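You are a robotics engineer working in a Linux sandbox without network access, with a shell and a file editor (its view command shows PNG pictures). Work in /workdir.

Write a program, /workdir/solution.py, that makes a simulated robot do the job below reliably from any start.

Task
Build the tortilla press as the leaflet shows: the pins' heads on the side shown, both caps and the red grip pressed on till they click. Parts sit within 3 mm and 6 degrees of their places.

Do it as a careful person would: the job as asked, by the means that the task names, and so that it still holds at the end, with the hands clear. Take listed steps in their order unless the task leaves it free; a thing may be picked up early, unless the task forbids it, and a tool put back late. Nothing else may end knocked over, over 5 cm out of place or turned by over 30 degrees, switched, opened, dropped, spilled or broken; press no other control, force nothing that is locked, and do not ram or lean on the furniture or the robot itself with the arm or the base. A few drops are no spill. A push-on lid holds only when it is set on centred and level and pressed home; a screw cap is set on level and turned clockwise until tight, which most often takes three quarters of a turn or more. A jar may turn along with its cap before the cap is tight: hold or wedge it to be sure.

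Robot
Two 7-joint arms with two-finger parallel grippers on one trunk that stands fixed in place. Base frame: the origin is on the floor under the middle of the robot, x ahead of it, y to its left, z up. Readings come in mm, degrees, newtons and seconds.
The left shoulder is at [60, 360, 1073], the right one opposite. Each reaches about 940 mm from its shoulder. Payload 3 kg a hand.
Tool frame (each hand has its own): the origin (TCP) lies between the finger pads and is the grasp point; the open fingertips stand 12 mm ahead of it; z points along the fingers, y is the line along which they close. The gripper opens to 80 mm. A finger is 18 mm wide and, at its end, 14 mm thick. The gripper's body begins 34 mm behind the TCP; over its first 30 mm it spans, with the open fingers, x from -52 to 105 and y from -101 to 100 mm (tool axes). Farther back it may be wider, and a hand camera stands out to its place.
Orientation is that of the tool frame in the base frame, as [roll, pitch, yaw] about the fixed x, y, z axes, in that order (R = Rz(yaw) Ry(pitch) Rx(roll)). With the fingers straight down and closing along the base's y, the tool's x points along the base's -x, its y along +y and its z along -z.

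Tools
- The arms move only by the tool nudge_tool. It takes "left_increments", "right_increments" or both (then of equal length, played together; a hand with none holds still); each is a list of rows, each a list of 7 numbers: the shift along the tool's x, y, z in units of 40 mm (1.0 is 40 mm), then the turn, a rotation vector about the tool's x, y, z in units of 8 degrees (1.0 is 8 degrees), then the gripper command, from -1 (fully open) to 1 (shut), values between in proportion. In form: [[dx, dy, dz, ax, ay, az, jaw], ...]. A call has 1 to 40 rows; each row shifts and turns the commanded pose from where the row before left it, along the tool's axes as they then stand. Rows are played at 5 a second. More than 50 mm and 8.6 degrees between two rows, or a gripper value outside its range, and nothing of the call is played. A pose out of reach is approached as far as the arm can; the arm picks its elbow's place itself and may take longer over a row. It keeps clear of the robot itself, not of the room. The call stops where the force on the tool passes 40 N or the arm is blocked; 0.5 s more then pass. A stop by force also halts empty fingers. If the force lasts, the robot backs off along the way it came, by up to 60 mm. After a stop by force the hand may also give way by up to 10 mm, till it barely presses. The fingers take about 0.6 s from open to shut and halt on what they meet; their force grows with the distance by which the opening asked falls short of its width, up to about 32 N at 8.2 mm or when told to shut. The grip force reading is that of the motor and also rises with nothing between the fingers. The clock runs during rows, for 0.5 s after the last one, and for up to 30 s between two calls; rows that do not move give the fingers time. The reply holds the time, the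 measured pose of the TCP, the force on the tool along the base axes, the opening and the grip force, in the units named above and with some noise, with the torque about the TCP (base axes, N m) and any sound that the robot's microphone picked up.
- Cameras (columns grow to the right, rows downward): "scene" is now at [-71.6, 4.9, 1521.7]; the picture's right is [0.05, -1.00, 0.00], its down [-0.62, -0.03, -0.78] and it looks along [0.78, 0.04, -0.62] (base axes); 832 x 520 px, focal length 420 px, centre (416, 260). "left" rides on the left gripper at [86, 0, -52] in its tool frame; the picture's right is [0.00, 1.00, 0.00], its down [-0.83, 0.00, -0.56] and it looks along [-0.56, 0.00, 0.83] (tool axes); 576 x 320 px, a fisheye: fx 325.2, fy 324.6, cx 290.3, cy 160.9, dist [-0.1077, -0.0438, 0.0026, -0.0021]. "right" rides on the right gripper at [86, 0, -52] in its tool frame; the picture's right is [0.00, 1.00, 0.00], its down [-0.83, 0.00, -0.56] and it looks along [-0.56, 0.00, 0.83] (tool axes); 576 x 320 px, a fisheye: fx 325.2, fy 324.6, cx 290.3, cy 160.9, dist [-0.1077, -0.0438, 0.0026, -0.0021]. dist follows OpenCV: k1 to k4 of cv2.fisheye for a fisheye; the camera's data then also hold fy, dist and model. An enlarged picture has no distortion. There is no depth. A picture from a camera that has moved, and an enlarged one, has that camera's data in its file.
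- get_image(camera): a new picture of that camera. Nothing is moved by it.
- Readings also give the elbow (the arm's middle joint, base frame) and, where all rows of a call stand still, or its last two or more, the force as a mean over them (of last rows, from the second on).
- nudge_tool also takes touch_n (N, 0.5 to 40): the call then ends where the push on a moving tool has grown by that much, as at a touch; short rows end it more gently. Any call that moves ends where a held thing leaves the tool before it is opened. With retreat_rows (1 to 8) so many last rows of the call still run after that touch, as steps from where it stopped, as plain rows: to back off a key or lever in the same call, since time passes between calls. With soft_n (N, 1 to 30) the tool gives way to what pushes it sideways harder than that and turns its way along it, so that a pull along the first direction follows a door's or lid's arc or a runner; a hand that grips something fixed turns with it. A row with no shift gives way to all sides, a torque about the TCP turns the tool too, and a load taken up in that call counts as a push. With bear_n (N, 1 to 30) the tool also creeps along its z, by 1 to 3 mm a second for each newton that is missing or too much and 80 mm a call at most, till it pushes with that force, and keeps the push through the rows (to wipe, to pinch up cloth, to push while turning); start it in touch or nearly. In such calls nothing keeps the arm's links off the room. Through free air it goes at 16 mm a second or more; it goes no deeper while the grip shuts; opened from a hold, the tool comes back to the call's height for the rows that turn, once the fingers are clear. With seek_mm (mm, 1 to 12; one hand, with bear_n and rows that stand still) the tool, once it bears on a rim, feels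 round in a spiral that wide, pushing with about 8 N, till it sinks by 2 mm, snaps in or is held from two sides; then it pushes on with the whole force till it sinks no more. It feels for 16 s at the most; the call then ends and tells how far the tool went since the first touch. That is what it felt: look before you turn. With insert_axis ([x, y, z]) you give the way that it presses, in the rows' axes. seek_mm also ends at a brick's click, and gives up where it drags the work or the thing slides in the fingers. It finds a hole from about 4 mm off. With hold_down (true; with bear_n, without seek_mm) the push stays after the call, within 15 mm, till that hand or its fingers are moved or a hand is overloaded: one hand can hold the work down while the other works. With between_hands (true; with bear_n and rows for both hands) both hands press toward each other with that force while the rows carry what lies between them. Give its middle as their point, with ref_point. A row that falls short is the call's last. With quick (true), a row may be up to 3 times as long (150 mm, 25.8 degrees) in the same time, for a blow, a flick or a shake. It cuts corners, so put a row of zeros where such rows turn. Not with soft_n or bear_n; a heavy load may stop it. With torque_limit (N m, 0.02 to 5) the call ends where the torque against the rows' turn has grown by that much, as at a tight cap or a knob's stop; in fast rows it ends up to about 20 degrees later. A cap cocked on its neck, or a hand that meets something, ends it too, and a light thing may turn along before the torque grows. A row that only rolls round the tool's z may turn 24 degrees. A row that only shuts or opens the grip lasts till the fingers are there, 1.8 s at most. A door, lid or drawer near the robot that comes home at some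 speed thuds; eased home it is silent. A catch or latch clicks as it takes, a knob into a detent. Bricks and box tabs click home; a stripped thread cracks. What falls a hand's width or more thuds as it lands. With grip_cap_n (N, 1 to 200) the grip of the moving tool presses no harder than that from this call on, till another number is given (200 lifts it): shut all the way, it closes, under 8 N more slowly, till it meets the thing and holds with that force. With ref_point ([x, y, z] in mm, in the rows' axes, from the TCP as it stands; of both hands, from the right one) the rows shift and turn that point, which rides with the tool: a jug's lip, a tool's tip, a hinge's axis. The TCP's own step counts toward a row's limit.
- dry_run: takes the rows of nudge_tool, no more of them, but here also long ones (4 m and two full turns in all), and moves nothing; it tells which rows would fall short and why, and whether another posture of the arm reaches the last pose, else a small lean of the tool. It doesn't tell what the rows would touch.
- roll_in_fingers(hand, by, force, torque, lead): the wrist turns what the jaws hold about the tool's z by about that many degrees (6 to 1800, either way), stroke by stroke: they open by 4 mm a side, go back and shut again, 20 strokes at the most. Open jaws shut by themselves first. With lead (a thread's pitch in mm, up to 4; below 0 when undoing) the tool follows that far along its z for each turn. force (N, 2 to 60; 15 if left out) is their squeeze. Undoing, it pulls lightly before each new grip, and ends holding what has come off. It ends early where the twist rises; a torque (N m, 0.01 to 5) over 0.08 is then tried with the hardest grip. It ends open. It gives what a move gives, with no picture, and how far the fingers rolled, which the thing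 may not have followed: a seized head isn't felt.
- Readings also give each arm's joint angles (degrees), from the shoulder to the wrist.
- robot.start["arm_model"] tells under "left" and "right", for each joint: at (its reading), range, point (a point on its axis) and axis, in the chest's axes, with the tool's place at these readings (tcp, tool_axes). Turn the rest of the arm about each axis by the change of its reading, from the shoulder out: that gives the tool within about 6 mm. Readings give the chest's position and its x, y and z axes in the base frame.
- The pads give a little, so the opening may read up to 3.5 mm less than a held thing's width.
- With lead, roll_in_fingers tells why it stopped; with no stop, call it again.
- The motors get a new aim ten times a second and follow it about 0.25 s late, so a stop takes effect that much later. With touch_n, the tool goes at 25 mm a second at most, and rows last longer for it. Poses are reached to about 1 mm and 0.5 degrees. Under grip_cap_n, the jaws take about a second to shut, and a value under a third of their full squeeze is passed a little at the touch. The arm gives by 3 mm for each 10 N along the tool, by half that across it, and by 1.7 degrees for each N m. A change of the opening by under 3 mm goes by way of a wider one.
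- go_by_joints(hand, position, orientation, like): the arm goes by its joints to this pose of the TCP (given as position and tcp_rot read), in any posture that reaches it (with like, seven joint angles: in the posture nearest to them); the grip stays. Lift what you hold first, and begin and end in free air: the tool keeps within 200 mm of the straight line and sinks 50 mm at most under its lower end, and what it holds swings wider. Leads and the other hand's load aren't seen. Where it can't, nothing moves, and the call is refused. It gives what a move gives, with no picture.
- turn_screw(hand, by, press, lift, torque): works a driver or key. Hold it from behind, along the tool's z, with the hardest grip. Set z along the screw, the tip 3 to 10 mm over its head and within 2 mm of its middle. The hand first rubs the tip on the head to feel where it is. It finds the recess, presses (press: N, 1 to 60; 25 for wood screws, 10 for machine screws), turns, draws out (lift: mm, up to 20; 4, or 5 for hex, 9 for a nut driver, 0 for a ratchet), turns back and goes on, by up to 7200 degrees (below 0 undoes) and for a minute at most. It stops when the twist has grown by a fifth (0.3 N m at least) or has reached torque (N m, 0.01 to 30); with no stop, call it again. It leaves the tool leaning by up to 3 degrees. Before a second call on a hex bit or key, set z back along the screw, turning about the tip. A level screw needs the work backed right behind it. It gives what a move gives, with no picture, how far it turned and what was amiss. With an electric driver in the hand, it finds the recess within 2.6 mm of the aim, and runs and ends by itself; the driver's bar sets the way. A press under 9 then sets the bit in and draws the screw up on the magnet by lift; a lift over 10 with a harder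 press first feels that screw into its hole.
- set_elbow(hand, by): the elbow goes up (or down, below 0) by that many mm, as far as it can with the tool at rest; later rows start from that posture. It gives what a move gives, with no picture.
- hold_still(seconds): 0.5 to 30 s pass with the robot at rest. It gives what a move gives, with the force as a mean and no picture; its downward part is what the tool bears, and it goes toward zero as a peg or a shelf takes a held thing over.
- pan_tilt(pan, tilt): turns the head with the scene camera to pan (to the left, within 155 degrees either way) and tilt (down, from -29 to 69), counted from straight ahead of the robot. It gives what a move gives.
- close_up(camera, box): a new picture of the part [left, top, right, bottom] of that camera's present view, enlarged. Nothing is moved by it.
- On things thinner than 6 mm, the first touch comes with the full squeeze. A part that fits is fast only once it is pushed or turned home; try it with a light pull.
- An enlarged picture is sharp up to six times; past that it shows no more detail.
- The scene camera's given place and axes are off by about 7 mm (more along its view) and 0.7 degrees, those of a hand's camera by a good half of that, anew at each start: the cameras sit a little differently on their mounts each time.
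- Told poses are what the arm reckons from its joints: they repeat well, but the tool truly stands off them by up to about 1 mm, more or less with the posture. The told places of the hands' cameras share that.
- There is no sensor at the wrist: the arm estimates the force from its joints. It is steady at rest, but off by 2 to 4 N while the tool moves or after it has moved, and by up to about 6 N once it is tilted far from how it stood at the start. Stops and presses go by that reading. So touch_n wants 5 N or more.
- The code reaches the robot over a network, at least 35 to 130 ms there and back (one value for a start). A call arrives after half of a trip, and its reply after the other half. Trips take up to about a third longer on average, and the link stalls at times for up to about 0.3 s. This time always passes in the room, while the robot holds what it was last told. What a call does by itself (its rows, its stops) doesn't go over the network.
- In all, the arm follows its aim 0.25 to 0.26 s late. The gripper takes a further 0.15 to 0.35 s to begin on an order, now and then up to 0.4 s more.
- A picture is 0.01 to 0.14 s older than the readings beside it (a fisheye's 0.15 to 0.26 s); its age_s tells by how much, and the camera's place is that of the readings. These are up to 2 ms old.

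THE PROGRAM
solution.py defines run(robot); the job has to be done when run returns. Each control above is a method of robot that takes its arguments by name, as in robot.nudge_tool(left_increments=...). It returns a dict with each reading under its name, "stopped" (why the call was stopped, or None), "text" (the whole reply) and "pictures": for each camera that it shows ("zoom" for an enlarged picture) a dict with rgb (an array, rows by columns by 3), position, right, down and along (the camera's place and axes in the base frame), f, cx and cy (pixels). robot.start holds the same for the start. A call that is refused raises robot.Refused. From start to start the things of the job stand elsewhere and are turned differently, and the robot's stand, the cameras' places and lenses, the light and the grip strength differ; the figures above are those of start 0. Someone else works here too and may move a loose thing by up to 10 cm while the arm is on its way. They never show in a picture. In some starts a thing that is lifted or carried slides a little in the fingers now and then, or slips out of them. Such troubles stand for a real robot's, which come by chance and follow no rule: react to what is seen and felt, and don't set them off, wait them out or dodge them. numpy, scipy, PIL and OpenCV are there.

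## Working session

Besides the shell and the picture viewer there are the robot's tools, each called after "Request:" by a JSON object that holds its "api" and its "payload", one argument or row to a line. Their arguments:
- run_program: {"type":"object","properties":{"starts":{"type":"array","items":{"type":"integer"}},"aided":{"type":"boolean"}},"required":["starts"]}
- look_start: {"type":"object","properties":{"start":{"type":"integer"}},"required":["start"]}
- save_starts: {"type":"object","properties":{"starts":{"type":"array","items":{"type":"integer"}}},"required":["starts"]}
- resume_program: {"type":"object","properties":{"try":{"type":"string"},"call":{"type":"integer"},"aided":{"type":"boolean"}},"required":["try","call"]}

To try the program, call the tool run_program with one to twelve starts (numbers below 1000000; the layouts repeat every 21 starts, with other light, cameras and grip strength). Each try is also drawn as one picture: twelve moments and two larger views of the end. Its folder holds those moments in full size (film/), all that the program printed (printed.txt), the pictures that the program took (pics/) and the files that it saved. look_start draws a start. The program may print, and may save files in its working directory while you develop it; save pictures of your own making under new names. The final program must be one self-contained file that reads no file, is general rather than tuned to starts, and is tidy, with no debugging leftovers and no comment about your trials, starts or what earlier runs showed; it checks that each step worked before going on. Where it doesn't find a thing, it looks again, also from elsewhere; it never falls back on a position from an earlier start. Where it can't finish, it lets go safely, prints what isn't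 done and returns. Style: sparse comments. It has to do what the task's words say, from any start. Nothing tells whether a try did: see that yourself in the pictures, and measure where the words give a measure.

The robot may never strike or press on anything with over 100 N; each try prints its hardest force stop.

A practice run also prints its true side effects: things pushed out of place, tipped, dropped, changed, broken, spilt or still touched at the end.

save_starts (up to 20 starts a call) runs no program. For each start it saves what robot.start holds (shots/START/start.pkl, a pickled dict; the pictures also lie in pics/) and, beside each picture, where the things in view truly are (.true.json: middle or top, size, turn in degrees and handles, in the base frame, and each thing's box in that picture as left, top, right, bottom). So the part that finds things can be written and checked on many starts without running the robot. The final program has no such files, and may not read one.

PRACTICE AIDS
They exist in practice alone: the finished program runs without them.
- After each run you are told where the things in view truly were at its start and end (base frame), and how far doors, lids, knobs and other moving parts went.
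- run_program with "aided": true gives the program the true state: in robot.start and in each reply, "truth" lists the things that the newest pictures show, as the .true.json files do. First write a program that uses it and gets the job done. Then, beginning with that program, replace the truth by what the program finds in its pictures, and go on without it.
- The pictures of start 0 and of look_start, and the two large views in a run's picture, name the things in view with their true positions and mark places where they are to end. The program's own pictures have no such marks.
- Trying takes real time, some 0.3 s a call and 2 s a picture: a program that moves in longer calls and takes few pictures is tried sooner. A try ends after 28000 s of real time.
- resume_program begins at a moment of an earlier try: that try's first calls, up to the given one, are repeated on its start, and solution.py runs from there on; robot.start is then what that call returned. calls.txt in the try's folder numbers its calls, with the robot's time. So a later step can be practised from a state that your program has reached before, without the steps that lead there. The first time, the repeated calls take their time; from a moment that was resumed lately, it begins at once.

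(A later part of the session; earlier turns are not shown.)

```bash
cd /workdir && cat dev.py; cat sheet.py | head -30; sed -n 255,345p runs/056_start146/calls.txt | awk '{printf "%s %s %s | ", $1,$2,$4} END{print ""}'
```

```text
import os, pickle, time, traceback, re
np.set_printoptions(precision=1, suppress=True, linewidth=200)
DEV = dict(n=0, job=None, fits=[], truth={}, depth=0, t=0)
def say(*a): print(f"[{DEV['n']} {DEV['t']:.0f}s]", *a, flush=True)
def pp(T): return f"{T[:3,3]} r{turn_of(T)}"
_call = Body.call
def call(self, name, **k):
    DEV['n'] += 1
    before = [(a.joints, a.pose) for a in self.arms]
    r = _call(self, name, **k)
    DEV['reply'] = r
    if name == 'nudge_tool': DEV.setdefault('moves', []).append((DEV['n'], before, k, [(a.joints, a.pose) for a in self.arms], r['stopped']))
    DEV['t'] = r.get('t', DEV['t'])
    if r.get('truth'):
        DEV['truth'] = r['truth']
        if name in ('close_up', 'get_image') and len(r['truth']) > 7: DEV['seen'] = dict(enumerate(r['truth']))
    extra = [l for l in r['text'].split('\n') if not re.match(r'(t|left_|right_|chest|head pan|stops so|left joints|right joints)', l) or re.match('th', l)]
    if name == 'nudge_tool':
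        arms = [a for a in self.arms if a.side + '_increments' in k]
        o = {x: v for x, v in k.items() if 'increments' not in x}
        extra = [e for e in extra if not e.startswith('stopped in')]
        if (o and 'grip_cap_n' not in o) or extra or r['stopped'] or DEV.get('loud') or any(norm(a.force) > 8 for a in arms):
            say('  nudge', len(k[arms[0].side + '_increments']), o or '', *[f"{a.side[0]} {a.pose[:3,3]} F{a.force} w{a.opening:.1f}" for a in arms], (r['stopped'] or '')[:70], *extra)
    elif name == 'go_by_joints':
        i = k['hand'] == 'right'; say('  ', name, before[i][0], 'like', np.array(k['like']), 'got', self.arms[i].joints, *extra)
    elif name not in ('close_up', 'get_image'): say('  ', name, *extra)
    return r
Body.call = call
_init = Shot.__init__
def init(self, *a, **k):
    _init(self, *a, **k); self.n = DEV['n']
Shot.__init__ = init
_fit = fit
def name_of(shape): return next((k for k, v in SHAPES.items() if v is shape), 'fingers')
def overlay(shot, shape, T, cover):
    im = shot.rgb.copy(); p, n, w = shot.edges(shape, T, cover, 500)
    if len(p):
        for q, a in zip(shot.project(apply(T, p)), w): cv2.circle(im, tuple(np.round(q * 8).astype(int)), 6, (0, 255, 0) if a == 1 else (0, 160, 255), -1, cv2.LINE_AA, 3)
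    return im
def fit(shots, shape, T, sigmas, reach, axes=np.eye(3), prior=None, pivot=None, cover=lambda T: ()):
    U, s = _fit(shots, shape, T, sigmas, reach, axes, prior, pivot, cover)
    if shots[0].size[0] < 1000:
        DEV['fits'].append(dict(shots=[dict(n=h.n, f=h.f, centre=h.centre, pose=h.pose, grey=h.grey, screen=[('hand' if a is HAND else 'knuckle' if a is KNUCKLE else name_of(a), a.lo, b) for a, b in h.screen]) for h in shots],
                                kind=name_of(shape), T=T, U=U, support=s, sigmas=sigmas, reach=reach, axes=axes, prior=prior, pivot=pivot, cover=[(name_of(a), b) for a, b in cover(U)]))
        if traceback.extract_stack()[-2].name != 'settle':
            say('  fit', traceback.extract_stack()[-2].name, name_of(shape), [h.n for h in shots], f'{s:.2f}', 'moved', (U - T)[:3, 3] @ axes, turn_of(U @ inv(T)) @ axes)
    return U, s
def truth_of(thing):
    c = apply(thing.pose, thing.shape.centre)
    L = [t for t in DEV['truth'] if t['name'].split()[-1] == thing.kind]
    if not L: return ''
    t = min(L, key=lambda t: norm(np.array(t['centre']) - c)); return f"err {c - t['centre']} yaw {wrap(yaw_of(thing.pose) - t['yaw'], 90):.0f} tilt {t['tilt']}"
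_match = Room.match
def match(self, shot, thing, *a, **k):
    T, m = _match(self, shot, thing, *a, **k)
    if shot.size[0] < 1000: say('  match', thing.kind, f'{m:.2f}', (T - a[0])[:3, 3], turn_of(T @ inv(a[0])))
    return T, m
Room.match = match
def traced(cls, name, after=None):
    f = getattr(cls, name)
    def g(self, *a, **k):
        say(name, *[getattr(x, 'side', getattr(x, 'kind', x)) for x in a if isinstance(x, (Arm, Thing, str, int, float))])
        r = f(self, *a, **k)
        if after: after(self, r, *a)
        return r
    setattr(cls, name, g)
def things(self, *a):
    say('   top', round(self.room.top, 1), 'front', self.room.front, 'right', self.room.right)
    for t in self.room.things: say('   ', t.kind, 'LOST' if t.local is None else f'{t.pose[:3,3]} {yaw_of(t.pose):.0f} {truth_of(t)}')
traced(Worker, 'first_look', things); traced(Worker, 'overview', things)
traced(Worker, 'inspect', lambda s, r, arm, t, *a: say('   ->', t.pose[:3, 3], f'{yaw_of(t.pose):.1f}', truth_of(t)))
traced(Worker, 'pick', lambda s, r, arm, t, *a: say('   holds', t.kind, f'w {arm.opening}', t.local[:3, 3], 'joints', arm.joints))
traced(Builder, 'sight', lambda s, r, arm, seat: say('   in base', pp(inv(SEATS[seat][0]) @ inv(s.base.pose) @ arm.load.pose), truth_of(arm.load), '| base', truth_of(s.base)))
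traced(Builder, 'measure', lambda s, r, shot, t, seat: say('   error', seat, r, *s.error(t, seat), truth_of(t), '| base', truth_of(s.base)))
for n in ('put_down', 'slide_base', 'locate', 'let_go', 'free_hands', 'look_about'): traced(Worker, n)
for n in ('make_room', 'draw_out', 'draw_rest', 'slide_in', 'back_pin', 'straighten', 'review', 'butt_lever', 'correct'): traced(Builder, n)
_press = Builder.press
def press(self, *a):
    say('press'); DEV['loud'] = 0; r = _press(self, *a); DEV['loud'] = 0; return r
Builder.press = press
_follow = Body.follow
def follow(self, arm, path):
    try: return _follow(self, arm, path)
    finally:
        q = arm.posture(path[-1])
        g = DEV['job'].plan.link_gap(arm, arm.joints) if DEV['job'].room.right else 99
        if q is None or norm(arm.elbow(q) - arm.elbow(arm.joints)) > 110 or g < 15: say('   DRIFT', arm.side, arm.joints, 'planned', q, f'gap {g:.0f}')
Body.follow = follow
_sb = Setback.__init__
def sb(self, *a):
    _sb(self, *a); say('SETBACK', *a); DEV.setdefault('sb', []).append((DEV['n'], *a))
Setback.__init__ = sb
def snapshot(J):
    R = J.room; idx = lambda t: None if t is None else R.things.index(t)
    return dict(n=DEV['n'], start=DEV['start'], room=(R.top, R.front, R.right), scene=J.body.scene, scene_error=J.body.scene_error,
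                things=[(t.local, getattr(t.carrier, 'side', 'base') if t.carrier else None) for t in R.things],
                arms=[(a.mount, a.asked, idx(a.load), a.width) for a in J.body.arms], fitted={k: idx(t) for k, t in J.fitted.items()})
def restore(J, S):
    R = J.room; R.top, R.front, R.right = S['room']; J.body.scene, J.body.scene_error = S['scene'], S['scene_error']
    for t, (l, c) in zip(R.things, S['things']): t.local, t.carrier = l, c and getattr(J, c)
    for a, (m, k, l, w) in zip(J.body.arms, S['arms']): a.mount, a.asked, a.load, a.width = m, k, None if l is None else R.things[l], w
    J.fitted = {k: R.things[i] for k, i in S['fitted'].items()}
_step = Builder.step
def step(self, seat):
    if seat == DEV.get('until'): raise KeyboardInterrupt
    say('STEP', seat, f'cpu {time.process_time():.0f}')
    pickle.dump(snapshot(self), open(f"ck_{seat.replace(' ', '_')}_{DEV['n']}.pkl", 'wb'))
    return _step(self, seat)
Builder.step = step
def guarded(cls, name):
    f = getattr(cls, name)
    def g(self, *a):
        try: return f(self, *a)
        except Setback: raise
        except Exception as e:
            print(traceback.format_exc()); DEV.setdefault('sb', []).append((DEV['n'], 'BUG ' + repr(e))); raise
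    setattr(cls, name, g)
for c, n in ((Builder, 'step'), (Builder, 'review'), (Worker, 'first_look'), (Worker, 'overview'), (Worker, 'free_hands')): guarded(c, n)
def true_errors(J):
    out = []
    try:
        T = {}
        for t in DEV.get('seen', {}).values(): T.setdefault(t['name'].split()[-1], []).append(np.array(t['centre'], float))
        B = level(*T['base'][0][:2], 915, yaw_of(J.base.pose))
        for seat, thing in J.fitted.items():
            c = apply(SEATS[seat][0], thing.shape.centre)
            e = min((apply(inv(B), p) - c for p in T[thing.kind]), key=norm)
            out.append(f"{seat[0]}{seat.split()[-1][0]} {norm(e[:2]):.1f}")
    except Exception as e: out.append(repr(e))
    return ' '.join(out)
def run(robot):
    cfg = open('/workdir/dev.cfg').read().split('\n') if os.path.exists('/workdir/dev.cfg') else ['', '']
    DEV['until'] = cfg[1]
    if cfg[0] and 'arm_model' not in robot.start or cfg[0] and robot.start.get('t', 1) > 0:
        
        def when(p):
            n = p[:-4].split('_')[-1]
            return abs(float(next(l.split()[1] for l in open(os.path.dirname(p) + '/calls.txt') if l.split()[0] == n)) - robot.start['t'])
        S = pickle.load(open(min(cfg[0].split(), key=when), 'rb')); robot.start = S['start']; DEV['n'] = S['n']
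        J = Builder(robot); restore(J, S); J.ready = True; J.body.call('hold_still', seconds=0.5)
    else: J = Builder(robot)
    DEV['start'] = robot.start; DEV['job'] = J
    if os.path.exists('/workdir/hook.py'): globals()['J'] = J; exec(open('/workdir/hook.py').read(), globals())
    try: J.build()
    except KeyboardInterrupt: say('until')
    except Exception: print(traceback.format_exc()[-500:])
    pickle.dump(DEV['fits'], open('fits.pkl', 'wb')); pickle.dump((robot.start['arm_model'], DEV.get('moves')), open('moves.pkl', 'wb')); print(('.' * 199 + '\n') * 12); say('END', len(J.fitted), [f'{n} {s[:44]}' for n, s in DEV.get('sb', []) if 'left the tool' not in s], true_errors(J), f'cpu {time.process_time():.0f}')
import sys,glob,cv2,numpy as np
run=glob.glob(f'runs/{sys.argv[1]}*')[0]
ims=[]
for n in sys.argv[2:]:
    f=glob.glob(f'{run}/pics/{int(n):03d}_*.png')[0]; im=cv2.imread(f); im=cv2.resize(im,(int(im.shape[1]*360/im.shape[0]),360),interpolation=cv2.INTER_AREA)
    cv2.putText(im,n,(5,25),0,0.9,(0,255,255),2); ims.append(im)
rows=[];cur=[]
for im in ims:
    if sum(i.shape[1] for i in cur)+im.shape[1]>1600: rows.append(np.hstack(cur));cur=[]
    cur.append(im)
rows.append(np.hstack(cur)); W=max(r.shape[1] for r in rows)
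cv2.imwrite('pics/a.png',np.vstack([np.pad(r,((0,0),(0,W-r.shape[1]),(0,0))) for r in rows]))
255 510.3 nudge_tool | 256 512.3 nudge_tool | 257 513.4 nudge_tool | 258 515.4 nudge_tool | 259 521.0 nudge_tool | 260 521.0 close_up | 261 521.2 close_up | 262 521.4 close_up | 263 522.9 nudge_tool | 264 523.0 close_up | 265 523.1 close_up | 266 523.3 close_up | 267 524.9 nudge_tool | 268 525.9 nudge_tool | 269 526.9 nudge_tool | 270 532.6 nudge_tool | 271 535.7 nudge_tool | 272 536.7 nudge_tool | 273 539.1 nudge_tool | 274 542.9 nudge_tool | 275 543.0 close_up | 276 547.2 nudge_tool | 277 551.2 nudge_tool | 278 551.3 close_up | 279 583.4 nudge_tool | 280 583.5 close_up | 281 611.4 nudge_tool | 282 611.5 close_up | 283 617.2 nudge_tool | 284 617.3 get_image | 285 617.5 close_up | 286 617.8 close_up | 287 618.0 close_up | 288 624.9 nudge_tool | 289 625.0 close_up | 290 625.3 close_up | 291 625.4 close_up | 292 629.1 nudge_tool | 293 629.2 close_up | 294 658.6 nudge_tool | 295 658.6 close_up | 296 671.9 go_by_joints | 297 676.8 nudge_tool | 298 676.9 get_image | 299 677.1 close_up | 300 677.4 close_up | 301 677.6 close_up | 302 682.0 nudge_tool | 303 682.1 close_up | 304 682.5 close_up | 305 682.5 close_up | 306 686.3 nudge_tool | 307 686.3 close_up | 308 712.7 nudge_tool | 309 712.8 close_up | 310 732.3 nudge_tool | 311 732.4 get_image | 312 732.5 close_up | 313 732.8 close_up | 314 733.0 close_up | 315 740.1 nudge_tool | 316 740.2 close_up | 317 740.5 close_up | 318 740.6 close_up | 319 744.4 nudge_tool | 320 744.5 close_up | 321 770.4 nudge_tool | 322 774.7 nudge_tool | 323 774.8 close_up | 324 809.0 nudge_tool | 325 809.0 get_image | 326 809.1 close_up | 327 809.4 close_up | 328 809.5 close_up | 329 813.8 nudge_tool | 330 813.9 close_up | 331 814.1 close_up | 332 814.2 close_up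 | 333 817.7 nudge_tool | 334 817.8 close_up | 335 837.0 go_by_joints | 336 840.9 nudge_tool | 337 841.0 close_up | 338 856.3 nudge_tool | 339 856.4 get_image | 340 856.5 close_up | 341 856.7 close_up | 342 856.9 close_up | 343 862.8 nudge_tool | 344 862.9 close_up | 345 863.2 close_up | 
```

```bash
cd /workdir && python3 sheet.py 056_start146 280 282 287 295 309 323 337 && ls runs/056_start146/pics | grep -E "^(28[0-9]|295|309|323|337)_" | head -30
```

```text
Traceback (most recent call last):
  File "/workdir/sheet.py", line 5, in <module>
    f=glob.glob(f'{run}/pics/{int(n):03d}_*.png')[0]; im=cv2.imread(f); im=cv2.resize(im,(int(im.shape[1]*360/im.shape[0]),360),interpolation=cv2.INTER_AREA)
      ~~~~~~~~~~~~~~~~~~~~~~~~~~~~~~~~~~~~~~~~~~~^^^
IndexError: list index out of range
```

View /workdir/pics/a.png

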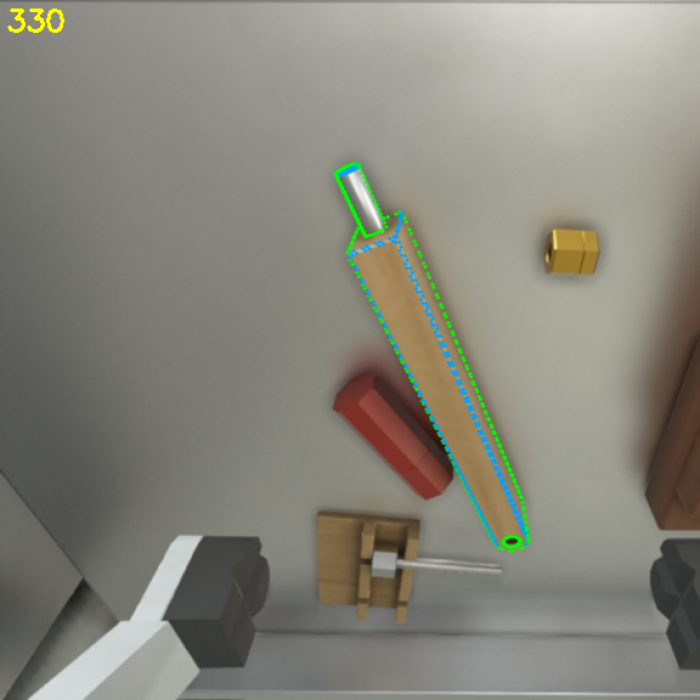

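```bash
cd /workdir && ls runs/056_start146/pics | grep png | tr '\n' ' '; ls runs/056_start143/pics | grep png | tr '\n' ' '
```

```text
000_left.png 000_right.png 000_scene.png 003_zoom.png 004_zoom.png 005_scene.png 006_zoom.png 007_zoom.png 008_zoom.png 011_zoom.png 012_zoom.png 013_zoom.png 015_zoom.png 018_zoom.png 020_zoom.png 021_zoom.png 024_zoom.png 025_zoom.png 036_zoom.png 037_zoom.png 038_zoom.png 048_zoom.png 050_zoom.png 051_zoom.png 065_zoom.png 066_zoom.png 067_zoom.png 070_zoom.png 071_zoom.png 082_zoom.png 083_zoom.png 084_zoom.png 091_zoom.png 093_zoom.png 107_scene.png 108_zoom.png 109_zoom.png 110_zoom.png 112_zoom.png 113_zoom.png 114_zoom.png 117_zoom.png 120_zoom.png 124_zoom.png 126_zoom.png 135_zoom.png 136_zoom.png 144_zoom.png 146_zoom.png 148_zoom.png 156_zoom.png 167_zoom.png 169_zoom.png 181_zoom.png 188_zoom.png 189_zoom.png 190_zoom.png 194_zoom.png 195_zoom.png 196_zoom.png 209_zoom.png 211_zoom.png 212_zoom.png 213_zoom.png 215_zoom.png 218_zoom.png 231_scene.png 232_zoom.png 233_zoom.png 234_zoom.png 236_zoom.png 237_zoom.png 238_zoom.png 240_zoom.png 241_zoom.png 242_zoom.png 244_zoom.png 246_zoom.png 256_zoom.png 257_zoom.png 258_zoom.png 260_zoom.png 261_zoom.png 262_zoom.png 275_zoom.png 278_zoom.png 279_zoom.png 280_zoom.png 283_zoom.png 284_zoom.png 286_zoom.png 287_zoom.png 297_zoom.png 298_zoom.png 299_zoom.png 301_zoom.png 302_zoom.png 303_zoom.png 313_zoom.png 316_zoom.png 319_zoom.png 321_zoom.png 324_scene.png 325_zoom.png 326_zoom.png 327_zoom.png 329_zoom.png 330_zoom.png 331_zoom.png 333_zoom.png 336_zoom.png 339_scene.png 340_zoom.png 341_zoom.png 342_zoom.png 344_zoom.png 345_zoom.png 346_zoom.png 348_zoom.png 351_zoom.png 353_scene.png 354_zoom.png 355_zoom.png 356_zoom.png 358_zoom.png 359_zoom.png 360_zoom.png 362_zoom.png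 366_zoom.png 368_scene.png 369_zoom.png 370_zoom.png 371_zoom.png 373_zoom.png 374_zoom.png 375_zoom.png 377_zoom.png 380_zoom.png 383_scene.png 384_zoom.png 385_zoom.png 386_zoom.png 388_zoom.png 389_zoom.png 390_zoom.png 392_zoom.png 395_zoom.png 398_scene.png 399_zoom.png 400_zoom.png 401_zoom.png 403_zoom.png 404_zoom.png 405_zoom.png 407_zoom.png 410_zoom.png 413_zoom.png 415_scene.png 416_zoom.png 417_zoom.png 418_zoom.png 420_zoom.png 421_zoom.png 422_zoom.png 424_zoom.png 427_zoom.png 430_zoom.png 432_scene.png 433_zoom.png 434_zoom.png 435_zoom.png 437_zoom.png 438_zoom.png 439_zoom.png 441_zoom.png 443_zoom.png 000_left.png 000_right.png 000_scene.png 003_zoom.png 004_zoom.png 005_scene.png 006_zoom.png 007_zoom.png 008_zoom.png 011_zoom.png 012_zoom.png 013_zoom.png 015_zoom.png 018_zoom.png 021_zoom.png 022_zoom.png 024_zoom.png 025_zoom.png 038_zoom.png 039_zoom.png 040_zoom.png 042_zoom.png 057_scene.png 058_zoom.png 059_zoom.png 060_zoom.png 063_zoom.png 065_zoom.png 068_zoom.png 071_zoom.png 074_zoom.png 077_zoom.png 081_zoom.png 084_zoom.png 087_scene.png 088_zoom.png 089_zoom.png 090_zoom.png 093_zoom.png 095_zoom.png 098_zoom.png 100_zoom.png 103_zoom.png 106_zoom.png 110_zoom.png 112_zoom.png 115_scene.png 116_zoom.png 117_zoom.png 118_zoom.png 120_zoom.png 123_zoom.png 125_zoom.png 128_zoom.png 130_zoom.png 133_zoom.png 138_zoom.png 141_zoom.png 143_scene.png 144_zoom.png 145_zoom.png 146_zoom.png 148_zoom.png 150_zoom.png 153_zoom.png 155_zoom.png 157_zoom.png 160_zoom.png 163_zoom.png 166_zoom.png 168_scene.png 169_zoom.png 170_zoom.png 171_zoom.png 173_zoom.png 175_zoom.png 177_zoom.png 180_zoom.png 182_zoom.png 184_zoom.png 188_zoom.png 190_zoom.png 192_scene.png 193_zoom.png 194_zoom.png 195_zoom.png 197_zoom.png 199_zoom.png 201_zoom.png 204_zoom.png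 206_zoom.png 208_zoom.png 214_zoom.png 216_zoom.png 218_scene.png 219_zoom.png 220_zoom.png 221_zoom.png 223_zoom.png 225_zoom.png 227_zoom.png 229_zoom.png 232_zoom.png 234_zoom.png 237_zoom.png 239_zoom.png 242_scene.png 243_zoom.png 244_zoom.png 245_zoom.png 247_zoom.png 249_zoom.png 251_zoom.png 253_zoom.png 256_zoom.png 258_zoom.png 261_zoom.png 263_zoom.png 
```

```bash
cd /workdir && python3 sheet.py 056_start146 319 321 327 336 351 366 380 395
```

```text
(no output)
```

View /workdir/pics/a.png

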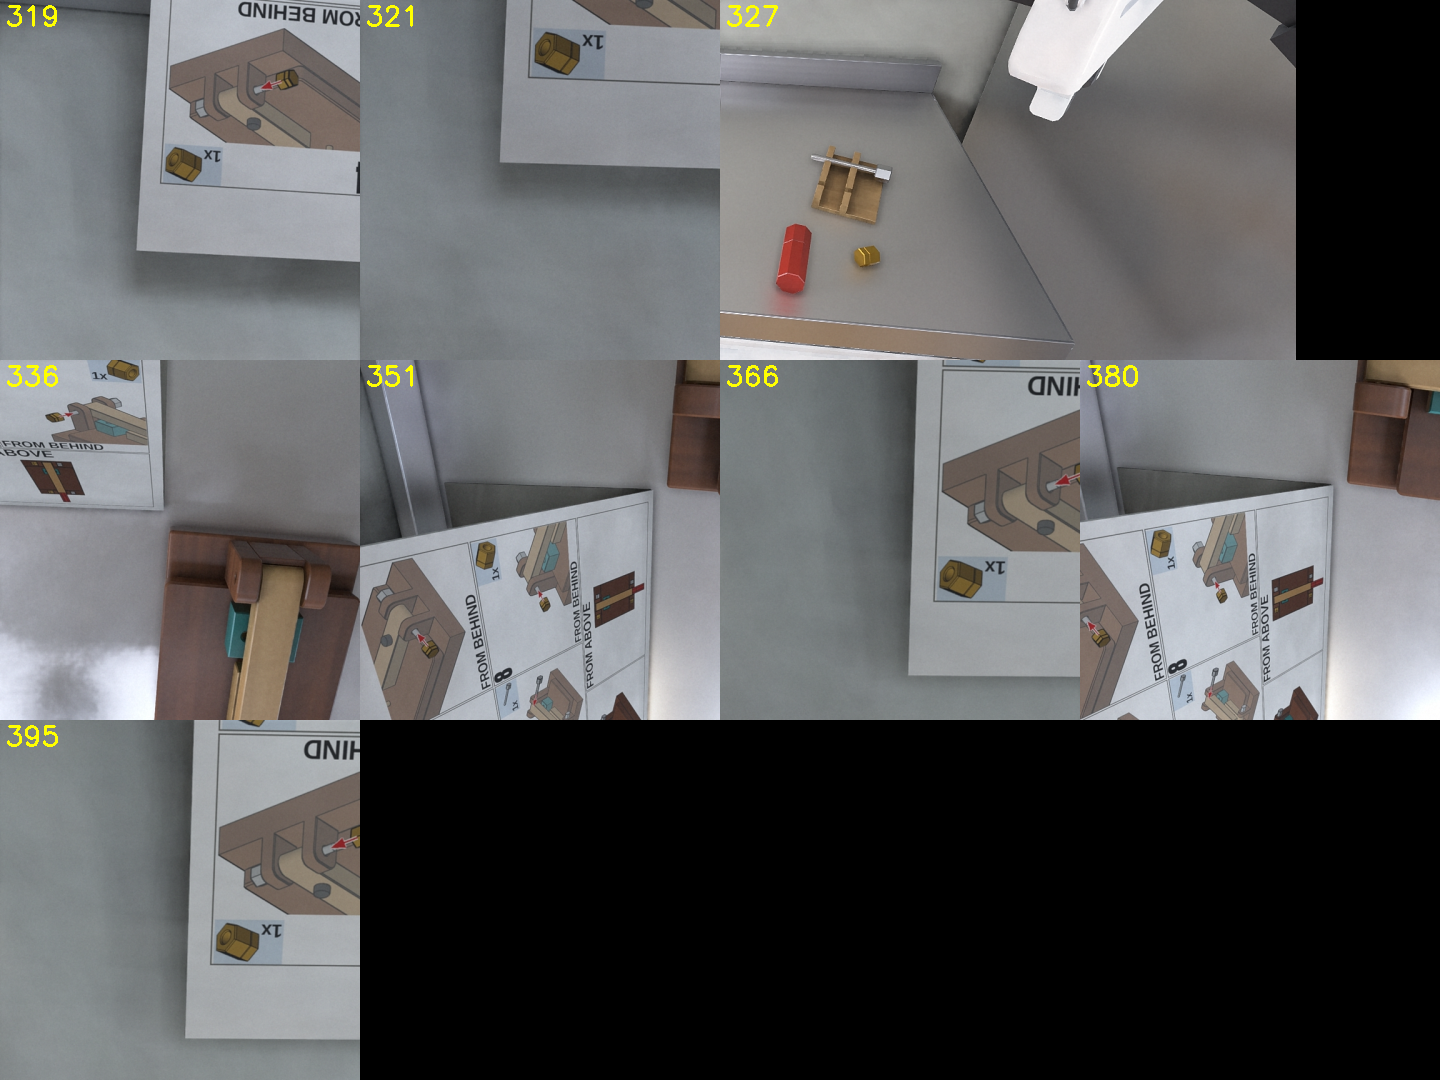

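```bash
cd /workdir && python3 sheet.py 056_start146 91 93 110 117 120 124 126 234 && grep -n "def search" -B2 -A45 src/b_vision.py | cut -d- -f2- | cut -c1-130; cat sv.py | head -40
```

```text
152:def search(shot, shape, guesses, shifts, step, cover=lambda T: (), keep=3, landings=None):
    """The best few distinct poses among the guesses, each tried at all shifts or where it lands from them."""
    matcher = Matcher(shot, shape, apply(guesses[0], shape.centre), abs(shifts).max(), step)
    found = []
    for T in guesses:
        moves = landings(T) if landings else shifts
        scores = matcher.scores(T, moves, cover(T))
        found.append((scores.max(), shifted(T, moves[scores.argmax()])))
    best = []
    for score, T in sorted(found, key=lambda f: -f[0]):
        if len(best) < keep and all(np.max(np.divide(apart(T, B), (4 * step, 20))) > 1 for _, B in best):
            best.append((score, T))
    return best


def fit(shots, shape, T, sigmas, reach, axes=np.eye(3), prior=None, pivot=None, cover=lambda T: ()):
    """Pulls a pose onto the edges in the pictures; gives it with the share of its edges that are found.

    sigmas tell how far it may shift along and turn about the axes from the prior pose.
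    """
    prior = T if prior is None else prior
    pivot = prior[:3, 3] if pivot is None else pivot
    both = np.kron(np.eye(2), axes)
    stiffness = both @ np.diag(np.array(sigmas, float) ** -2) @ both.T
    scales = [shot.scale(apply(T, shape.corners)) for shot in shots]
    for width in np.geomspace(max(reach, 0.8 / max(scales)), 0.8 / max(scales), 6):
        seen = []
        for shot, scale in zip(shots, scales):
            points, normals, weights = shot.edges(shape, T, cover(T))
            if len(points) >= 12:
                pixels, blur = shot.project(apply(T, points)), max(0.8, width * scale)
                steps = shot.steps(pixels, normals, int(np.clip(2.5 * blur, 3, 60)))
                seen.append((shot, points, normals, weights, pixels, blur, max(1.3, 0.3 * scale), *steps))
        if not seen:
            return T, 0
        for _ in range(3):
            carried = T @ inv(prior)
            hub = apply(carried, pivot)
            H, g, shares = stiffness.copy(), -stiffness @ np.r_[hub - pivot, turn_of(carried)], []
            for shot, points, normals, weights, pixels, blur, tolerance, offsets, heights in seen:
                world, R = apply(T, points), shot.pose[:3, :3]
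                now = shot.project(world)
                errors = offsets - ((now - pixels) * normals).sum(1)[:, None]
                merits = np.clip(heights / 0.2, 0, 1) * (heights > 0.03) * np.exp(-0.5 * (errors / blur) ** 2)
                error, merit = errors[np.arange(len(now)), merits.argmax(1)], merits.max(1)
                slope = np.c_[normals * shot.f, -((now - shot.centre) * normals).sum(1)] @ R.T
exec(open('/workdir/ck.py').read())
import json,t2,os
from multiprocessing import Pool
def pic(path):
    d=json.load(open(path[:-4]+'.json')); d={k:(np.array(v) if isinstance(v,list) else v) for k,v in d.items()}
    if 'f' not in d: d['f']=d.get('focal') or d.get('fx')
    d['rgb']=cv2.imread(path)[...,::-1].copy(); return d
def one(a):
    run,slack=a; n=int(run.split('start')[-1])
    J=load(cks(run.split('/')[-1],'plate')[0]); base=J.room.base.pose; top=J.room.top
    sc=sorted(glob.glob(run+'/pics/*_scene.png'))[1]; k=int(os.path.basename(sc)[:3]); q=[{'scene':pic(sc)}]+[{'zoom':pic(f'{run}/pics/{k+i:03d}_zoom.png')} for i in (1,2,3)]
    J.body.call=lambda *a,**k:{'pictures':q.pop(0)}; J.body.scene_error=np.eye(4)
    shot=J.body.panorama(750); room=Room(); room.find_counter(shot); room.find(shot,room.leaflet,10); room.find(shot,room.base,10)
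    seen=room.base.pose; room.base.pose=base; room.top=top; shot.pose=shot.pose@room.register(shot,seen); room.find_counter(shot); room.find(shot,room.leaflet,2); room.survey(shot,slack)
    tr=t2.load(n%21)[1]; out=[]
    for t in room.things[2:]:
        if t.kind in tr:
            if t.local is None: out.append((t.kind,np.full(3,99.))); continue
            e=min((t.pose[:3,3]-T[:3,3] for T in tr[t.kind]),key=norm); out.append((t.kind,e))
    return n,slack,out
if __name__=='__main__':
    runs=sorted(sum([glob.glob(f'/workdir/runs/{p}_start*') for p in sys.argv[1].split(',')],[]))
    for slack in map(float,sys.argv[2:]):
        R=Pool(2).map(one,[(r,slack) for r in runs]); E=np.array([e for _,_,o in R for _,e in o])
        print(slack,'rms',np.sqrt((E[norm(E,axis=1)<20]**2).mean(0)),[(n,k,e.round(0).tolist()) for n,_,o in R for k,e in o if norm(e)>5])
```

View /workdir/pics/a.png

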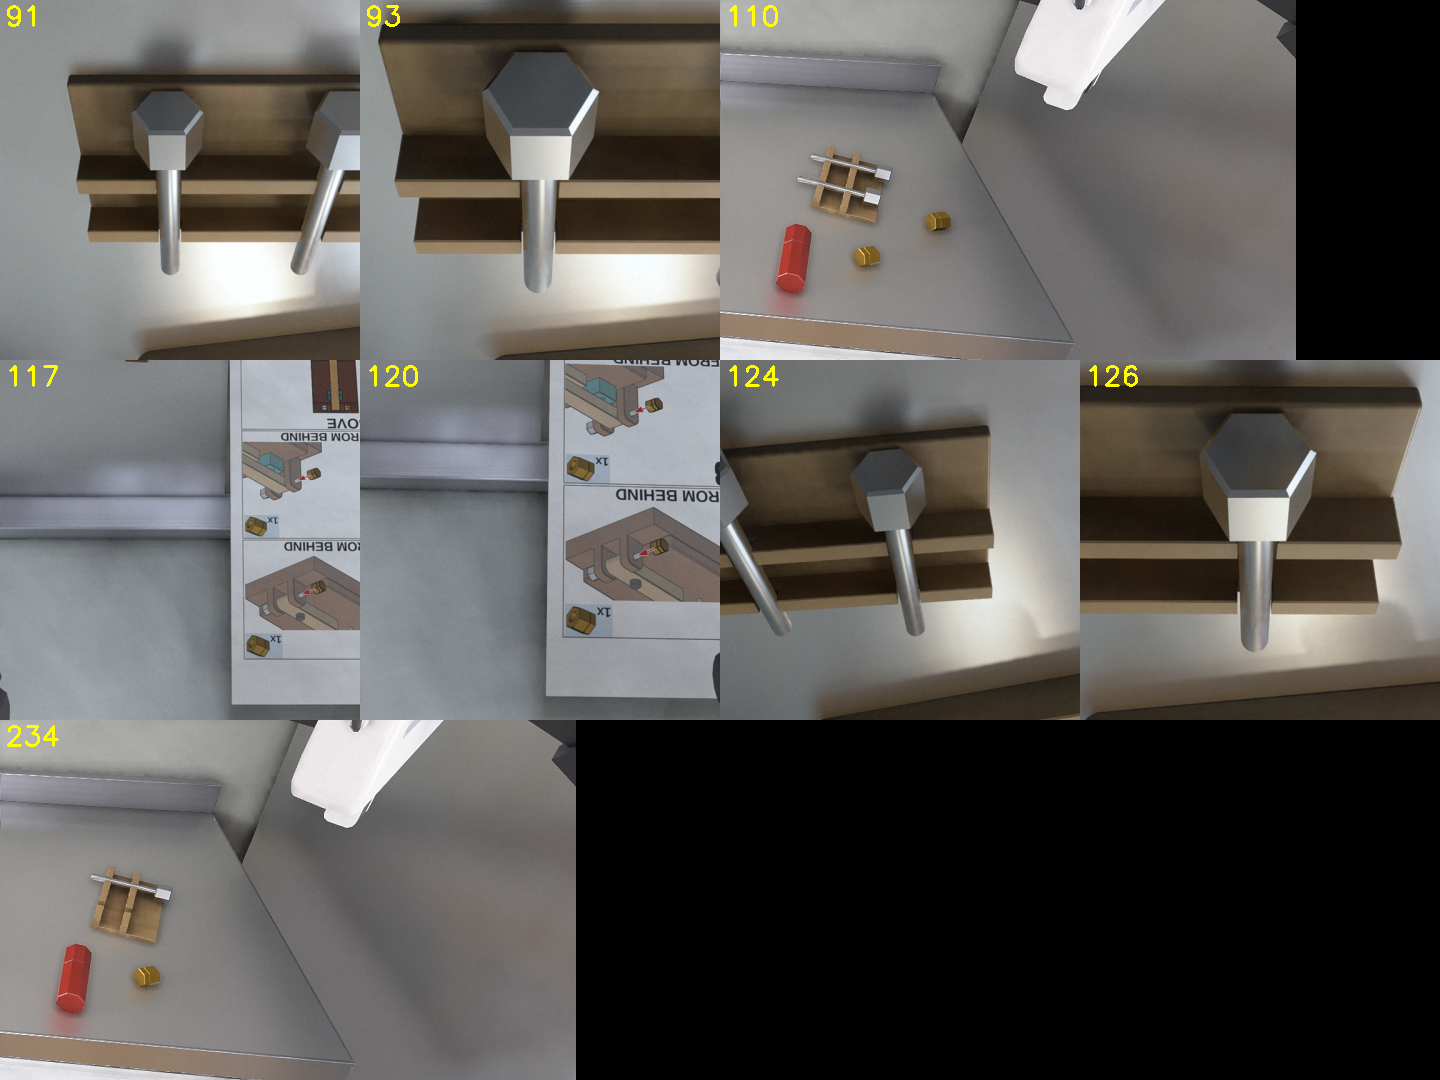

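```bash
cd /workdir && python3 sheet.py 056_start143 11 15 18 38 40 42 58 59 63 && for s in 136 139 141 144; do echo $s $(head -48 runs/056_start$s/calls.txt | awk '{printf "%s:%s ", $2, substr($4,1,2)}'); done
```

```text
136 3.0:nu 4.1:pa 4.2:cl 4.4:cl 4.6:ge 4.7:cl 5.0:cl 5.1:cl 12.1:nu 12.1:cl 12.7:cl 12.7:cl 15.9:nu 15.9:cl 22.8:nu 22.8:cl 25.8:nu 25.9:cl 26.1:cl 29.0:nu 29.1:cl 29.4:cl 31.1:nu 32.9:nu 35.6:nu 37.4:nu 38.6:nu 40.6:nu 45.4:nu 45.5:cl 45.6:cl 45.8:cl 47.8:nu 47.8:cl 57.5:nu 59.3:nu 63.3:nu 64.3:nu 65.8:nu 67.8:nu 69.4:nu 71.8:nu 78.4:nu 78.5:ge 78.6:cl 78.9:cl 79.0:cl 86.2:nu
139 3.4:nu 4.5:pa 4.5:cl 4.8:cl 5.0:ge 5.0:cl 5.2:cl 5.4:cl 9.4:go 13.0:nu 13.0:cl 13.5:cl 13.6:cl 17.4:nu 22.4:nu 22.4:cl 35.9:nu 39.7:nu 39.7:cl 40.0:cl 41.9:nu 45.0:nu 47.0:nu 48.7:nu 53.8:nu 55.4:nu 58.1:nu 60.9:nu 61.0:cl 61.2:cl 61.3:cl 64.9:nu 69.7:nu 69.8:cl 76.3:nu 76.4:cl 76.6:cl 79.5:nu 79.6:cl 79.9:cl 81.5:nu 83.3:nu 86.1:nu 88.0:nu 89.2:nu 91.2:nu 97.6:nu 97.7:cl
141 2.8:nu 4.0:pa 4.1:cl 4.5:cl 4.8:ge 5.0:cl 5.3:cl 5.6:cl 12.5:nu 12.7:cl 13.2:cl 13.4:cl 15.8:nu 15.9:cl 24.4:nu 24.5:cl 29.0:nu 29.1:cl 29.4:cl 32.5:nu 32.6:cl 32.9:cl 34.6:nu 36.5:nu 39.3:nu 40.4:nu 42.6:nu 43.9:nu 45.9:nu 52.9:nu 53.1:cl 53.2:cl 53.5:cl 55.6:nu 55.7:cl 65.5:nu 67.6:nu 71.7:nu 72.7:nu 74.4:nu 76.6:nu 78.1:nu 80.7:nu 87.5:nu 87.7:ge 87.9:cl 88.2:cl 88.5:cl
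144 3.4:nu 4.5:pa 4.5:cl 4.8:cl 5.0:ge 5.1:cl 5.3:cl 5.5:cl 9.7:go 13.3:nu 13.3:cl 13.8:cl 13.8:cl 17.5:nu 22.9:nu 22.9:cl 34.4:nu 38.1:nu 38.2:cl 39.6:nu 42.0:nu 45.5:nu 45.6:ge 45.7:cl 46.0:cl 46.2:cl 54.0:nu 54.1:cl 62.9:nu 64.9:nu 64.9:cl 65.2:cl 67.9:nu 67.9:cl 68.2:cl 69.8:nu 71.6:nu 74.3:nu 75.3:nu 77.2:nu 78.4:nu 80.3:nu 89.5:nu 91.2:nu 91.3:cl 91.3:cl 91.4:cl 93.0:nu
```

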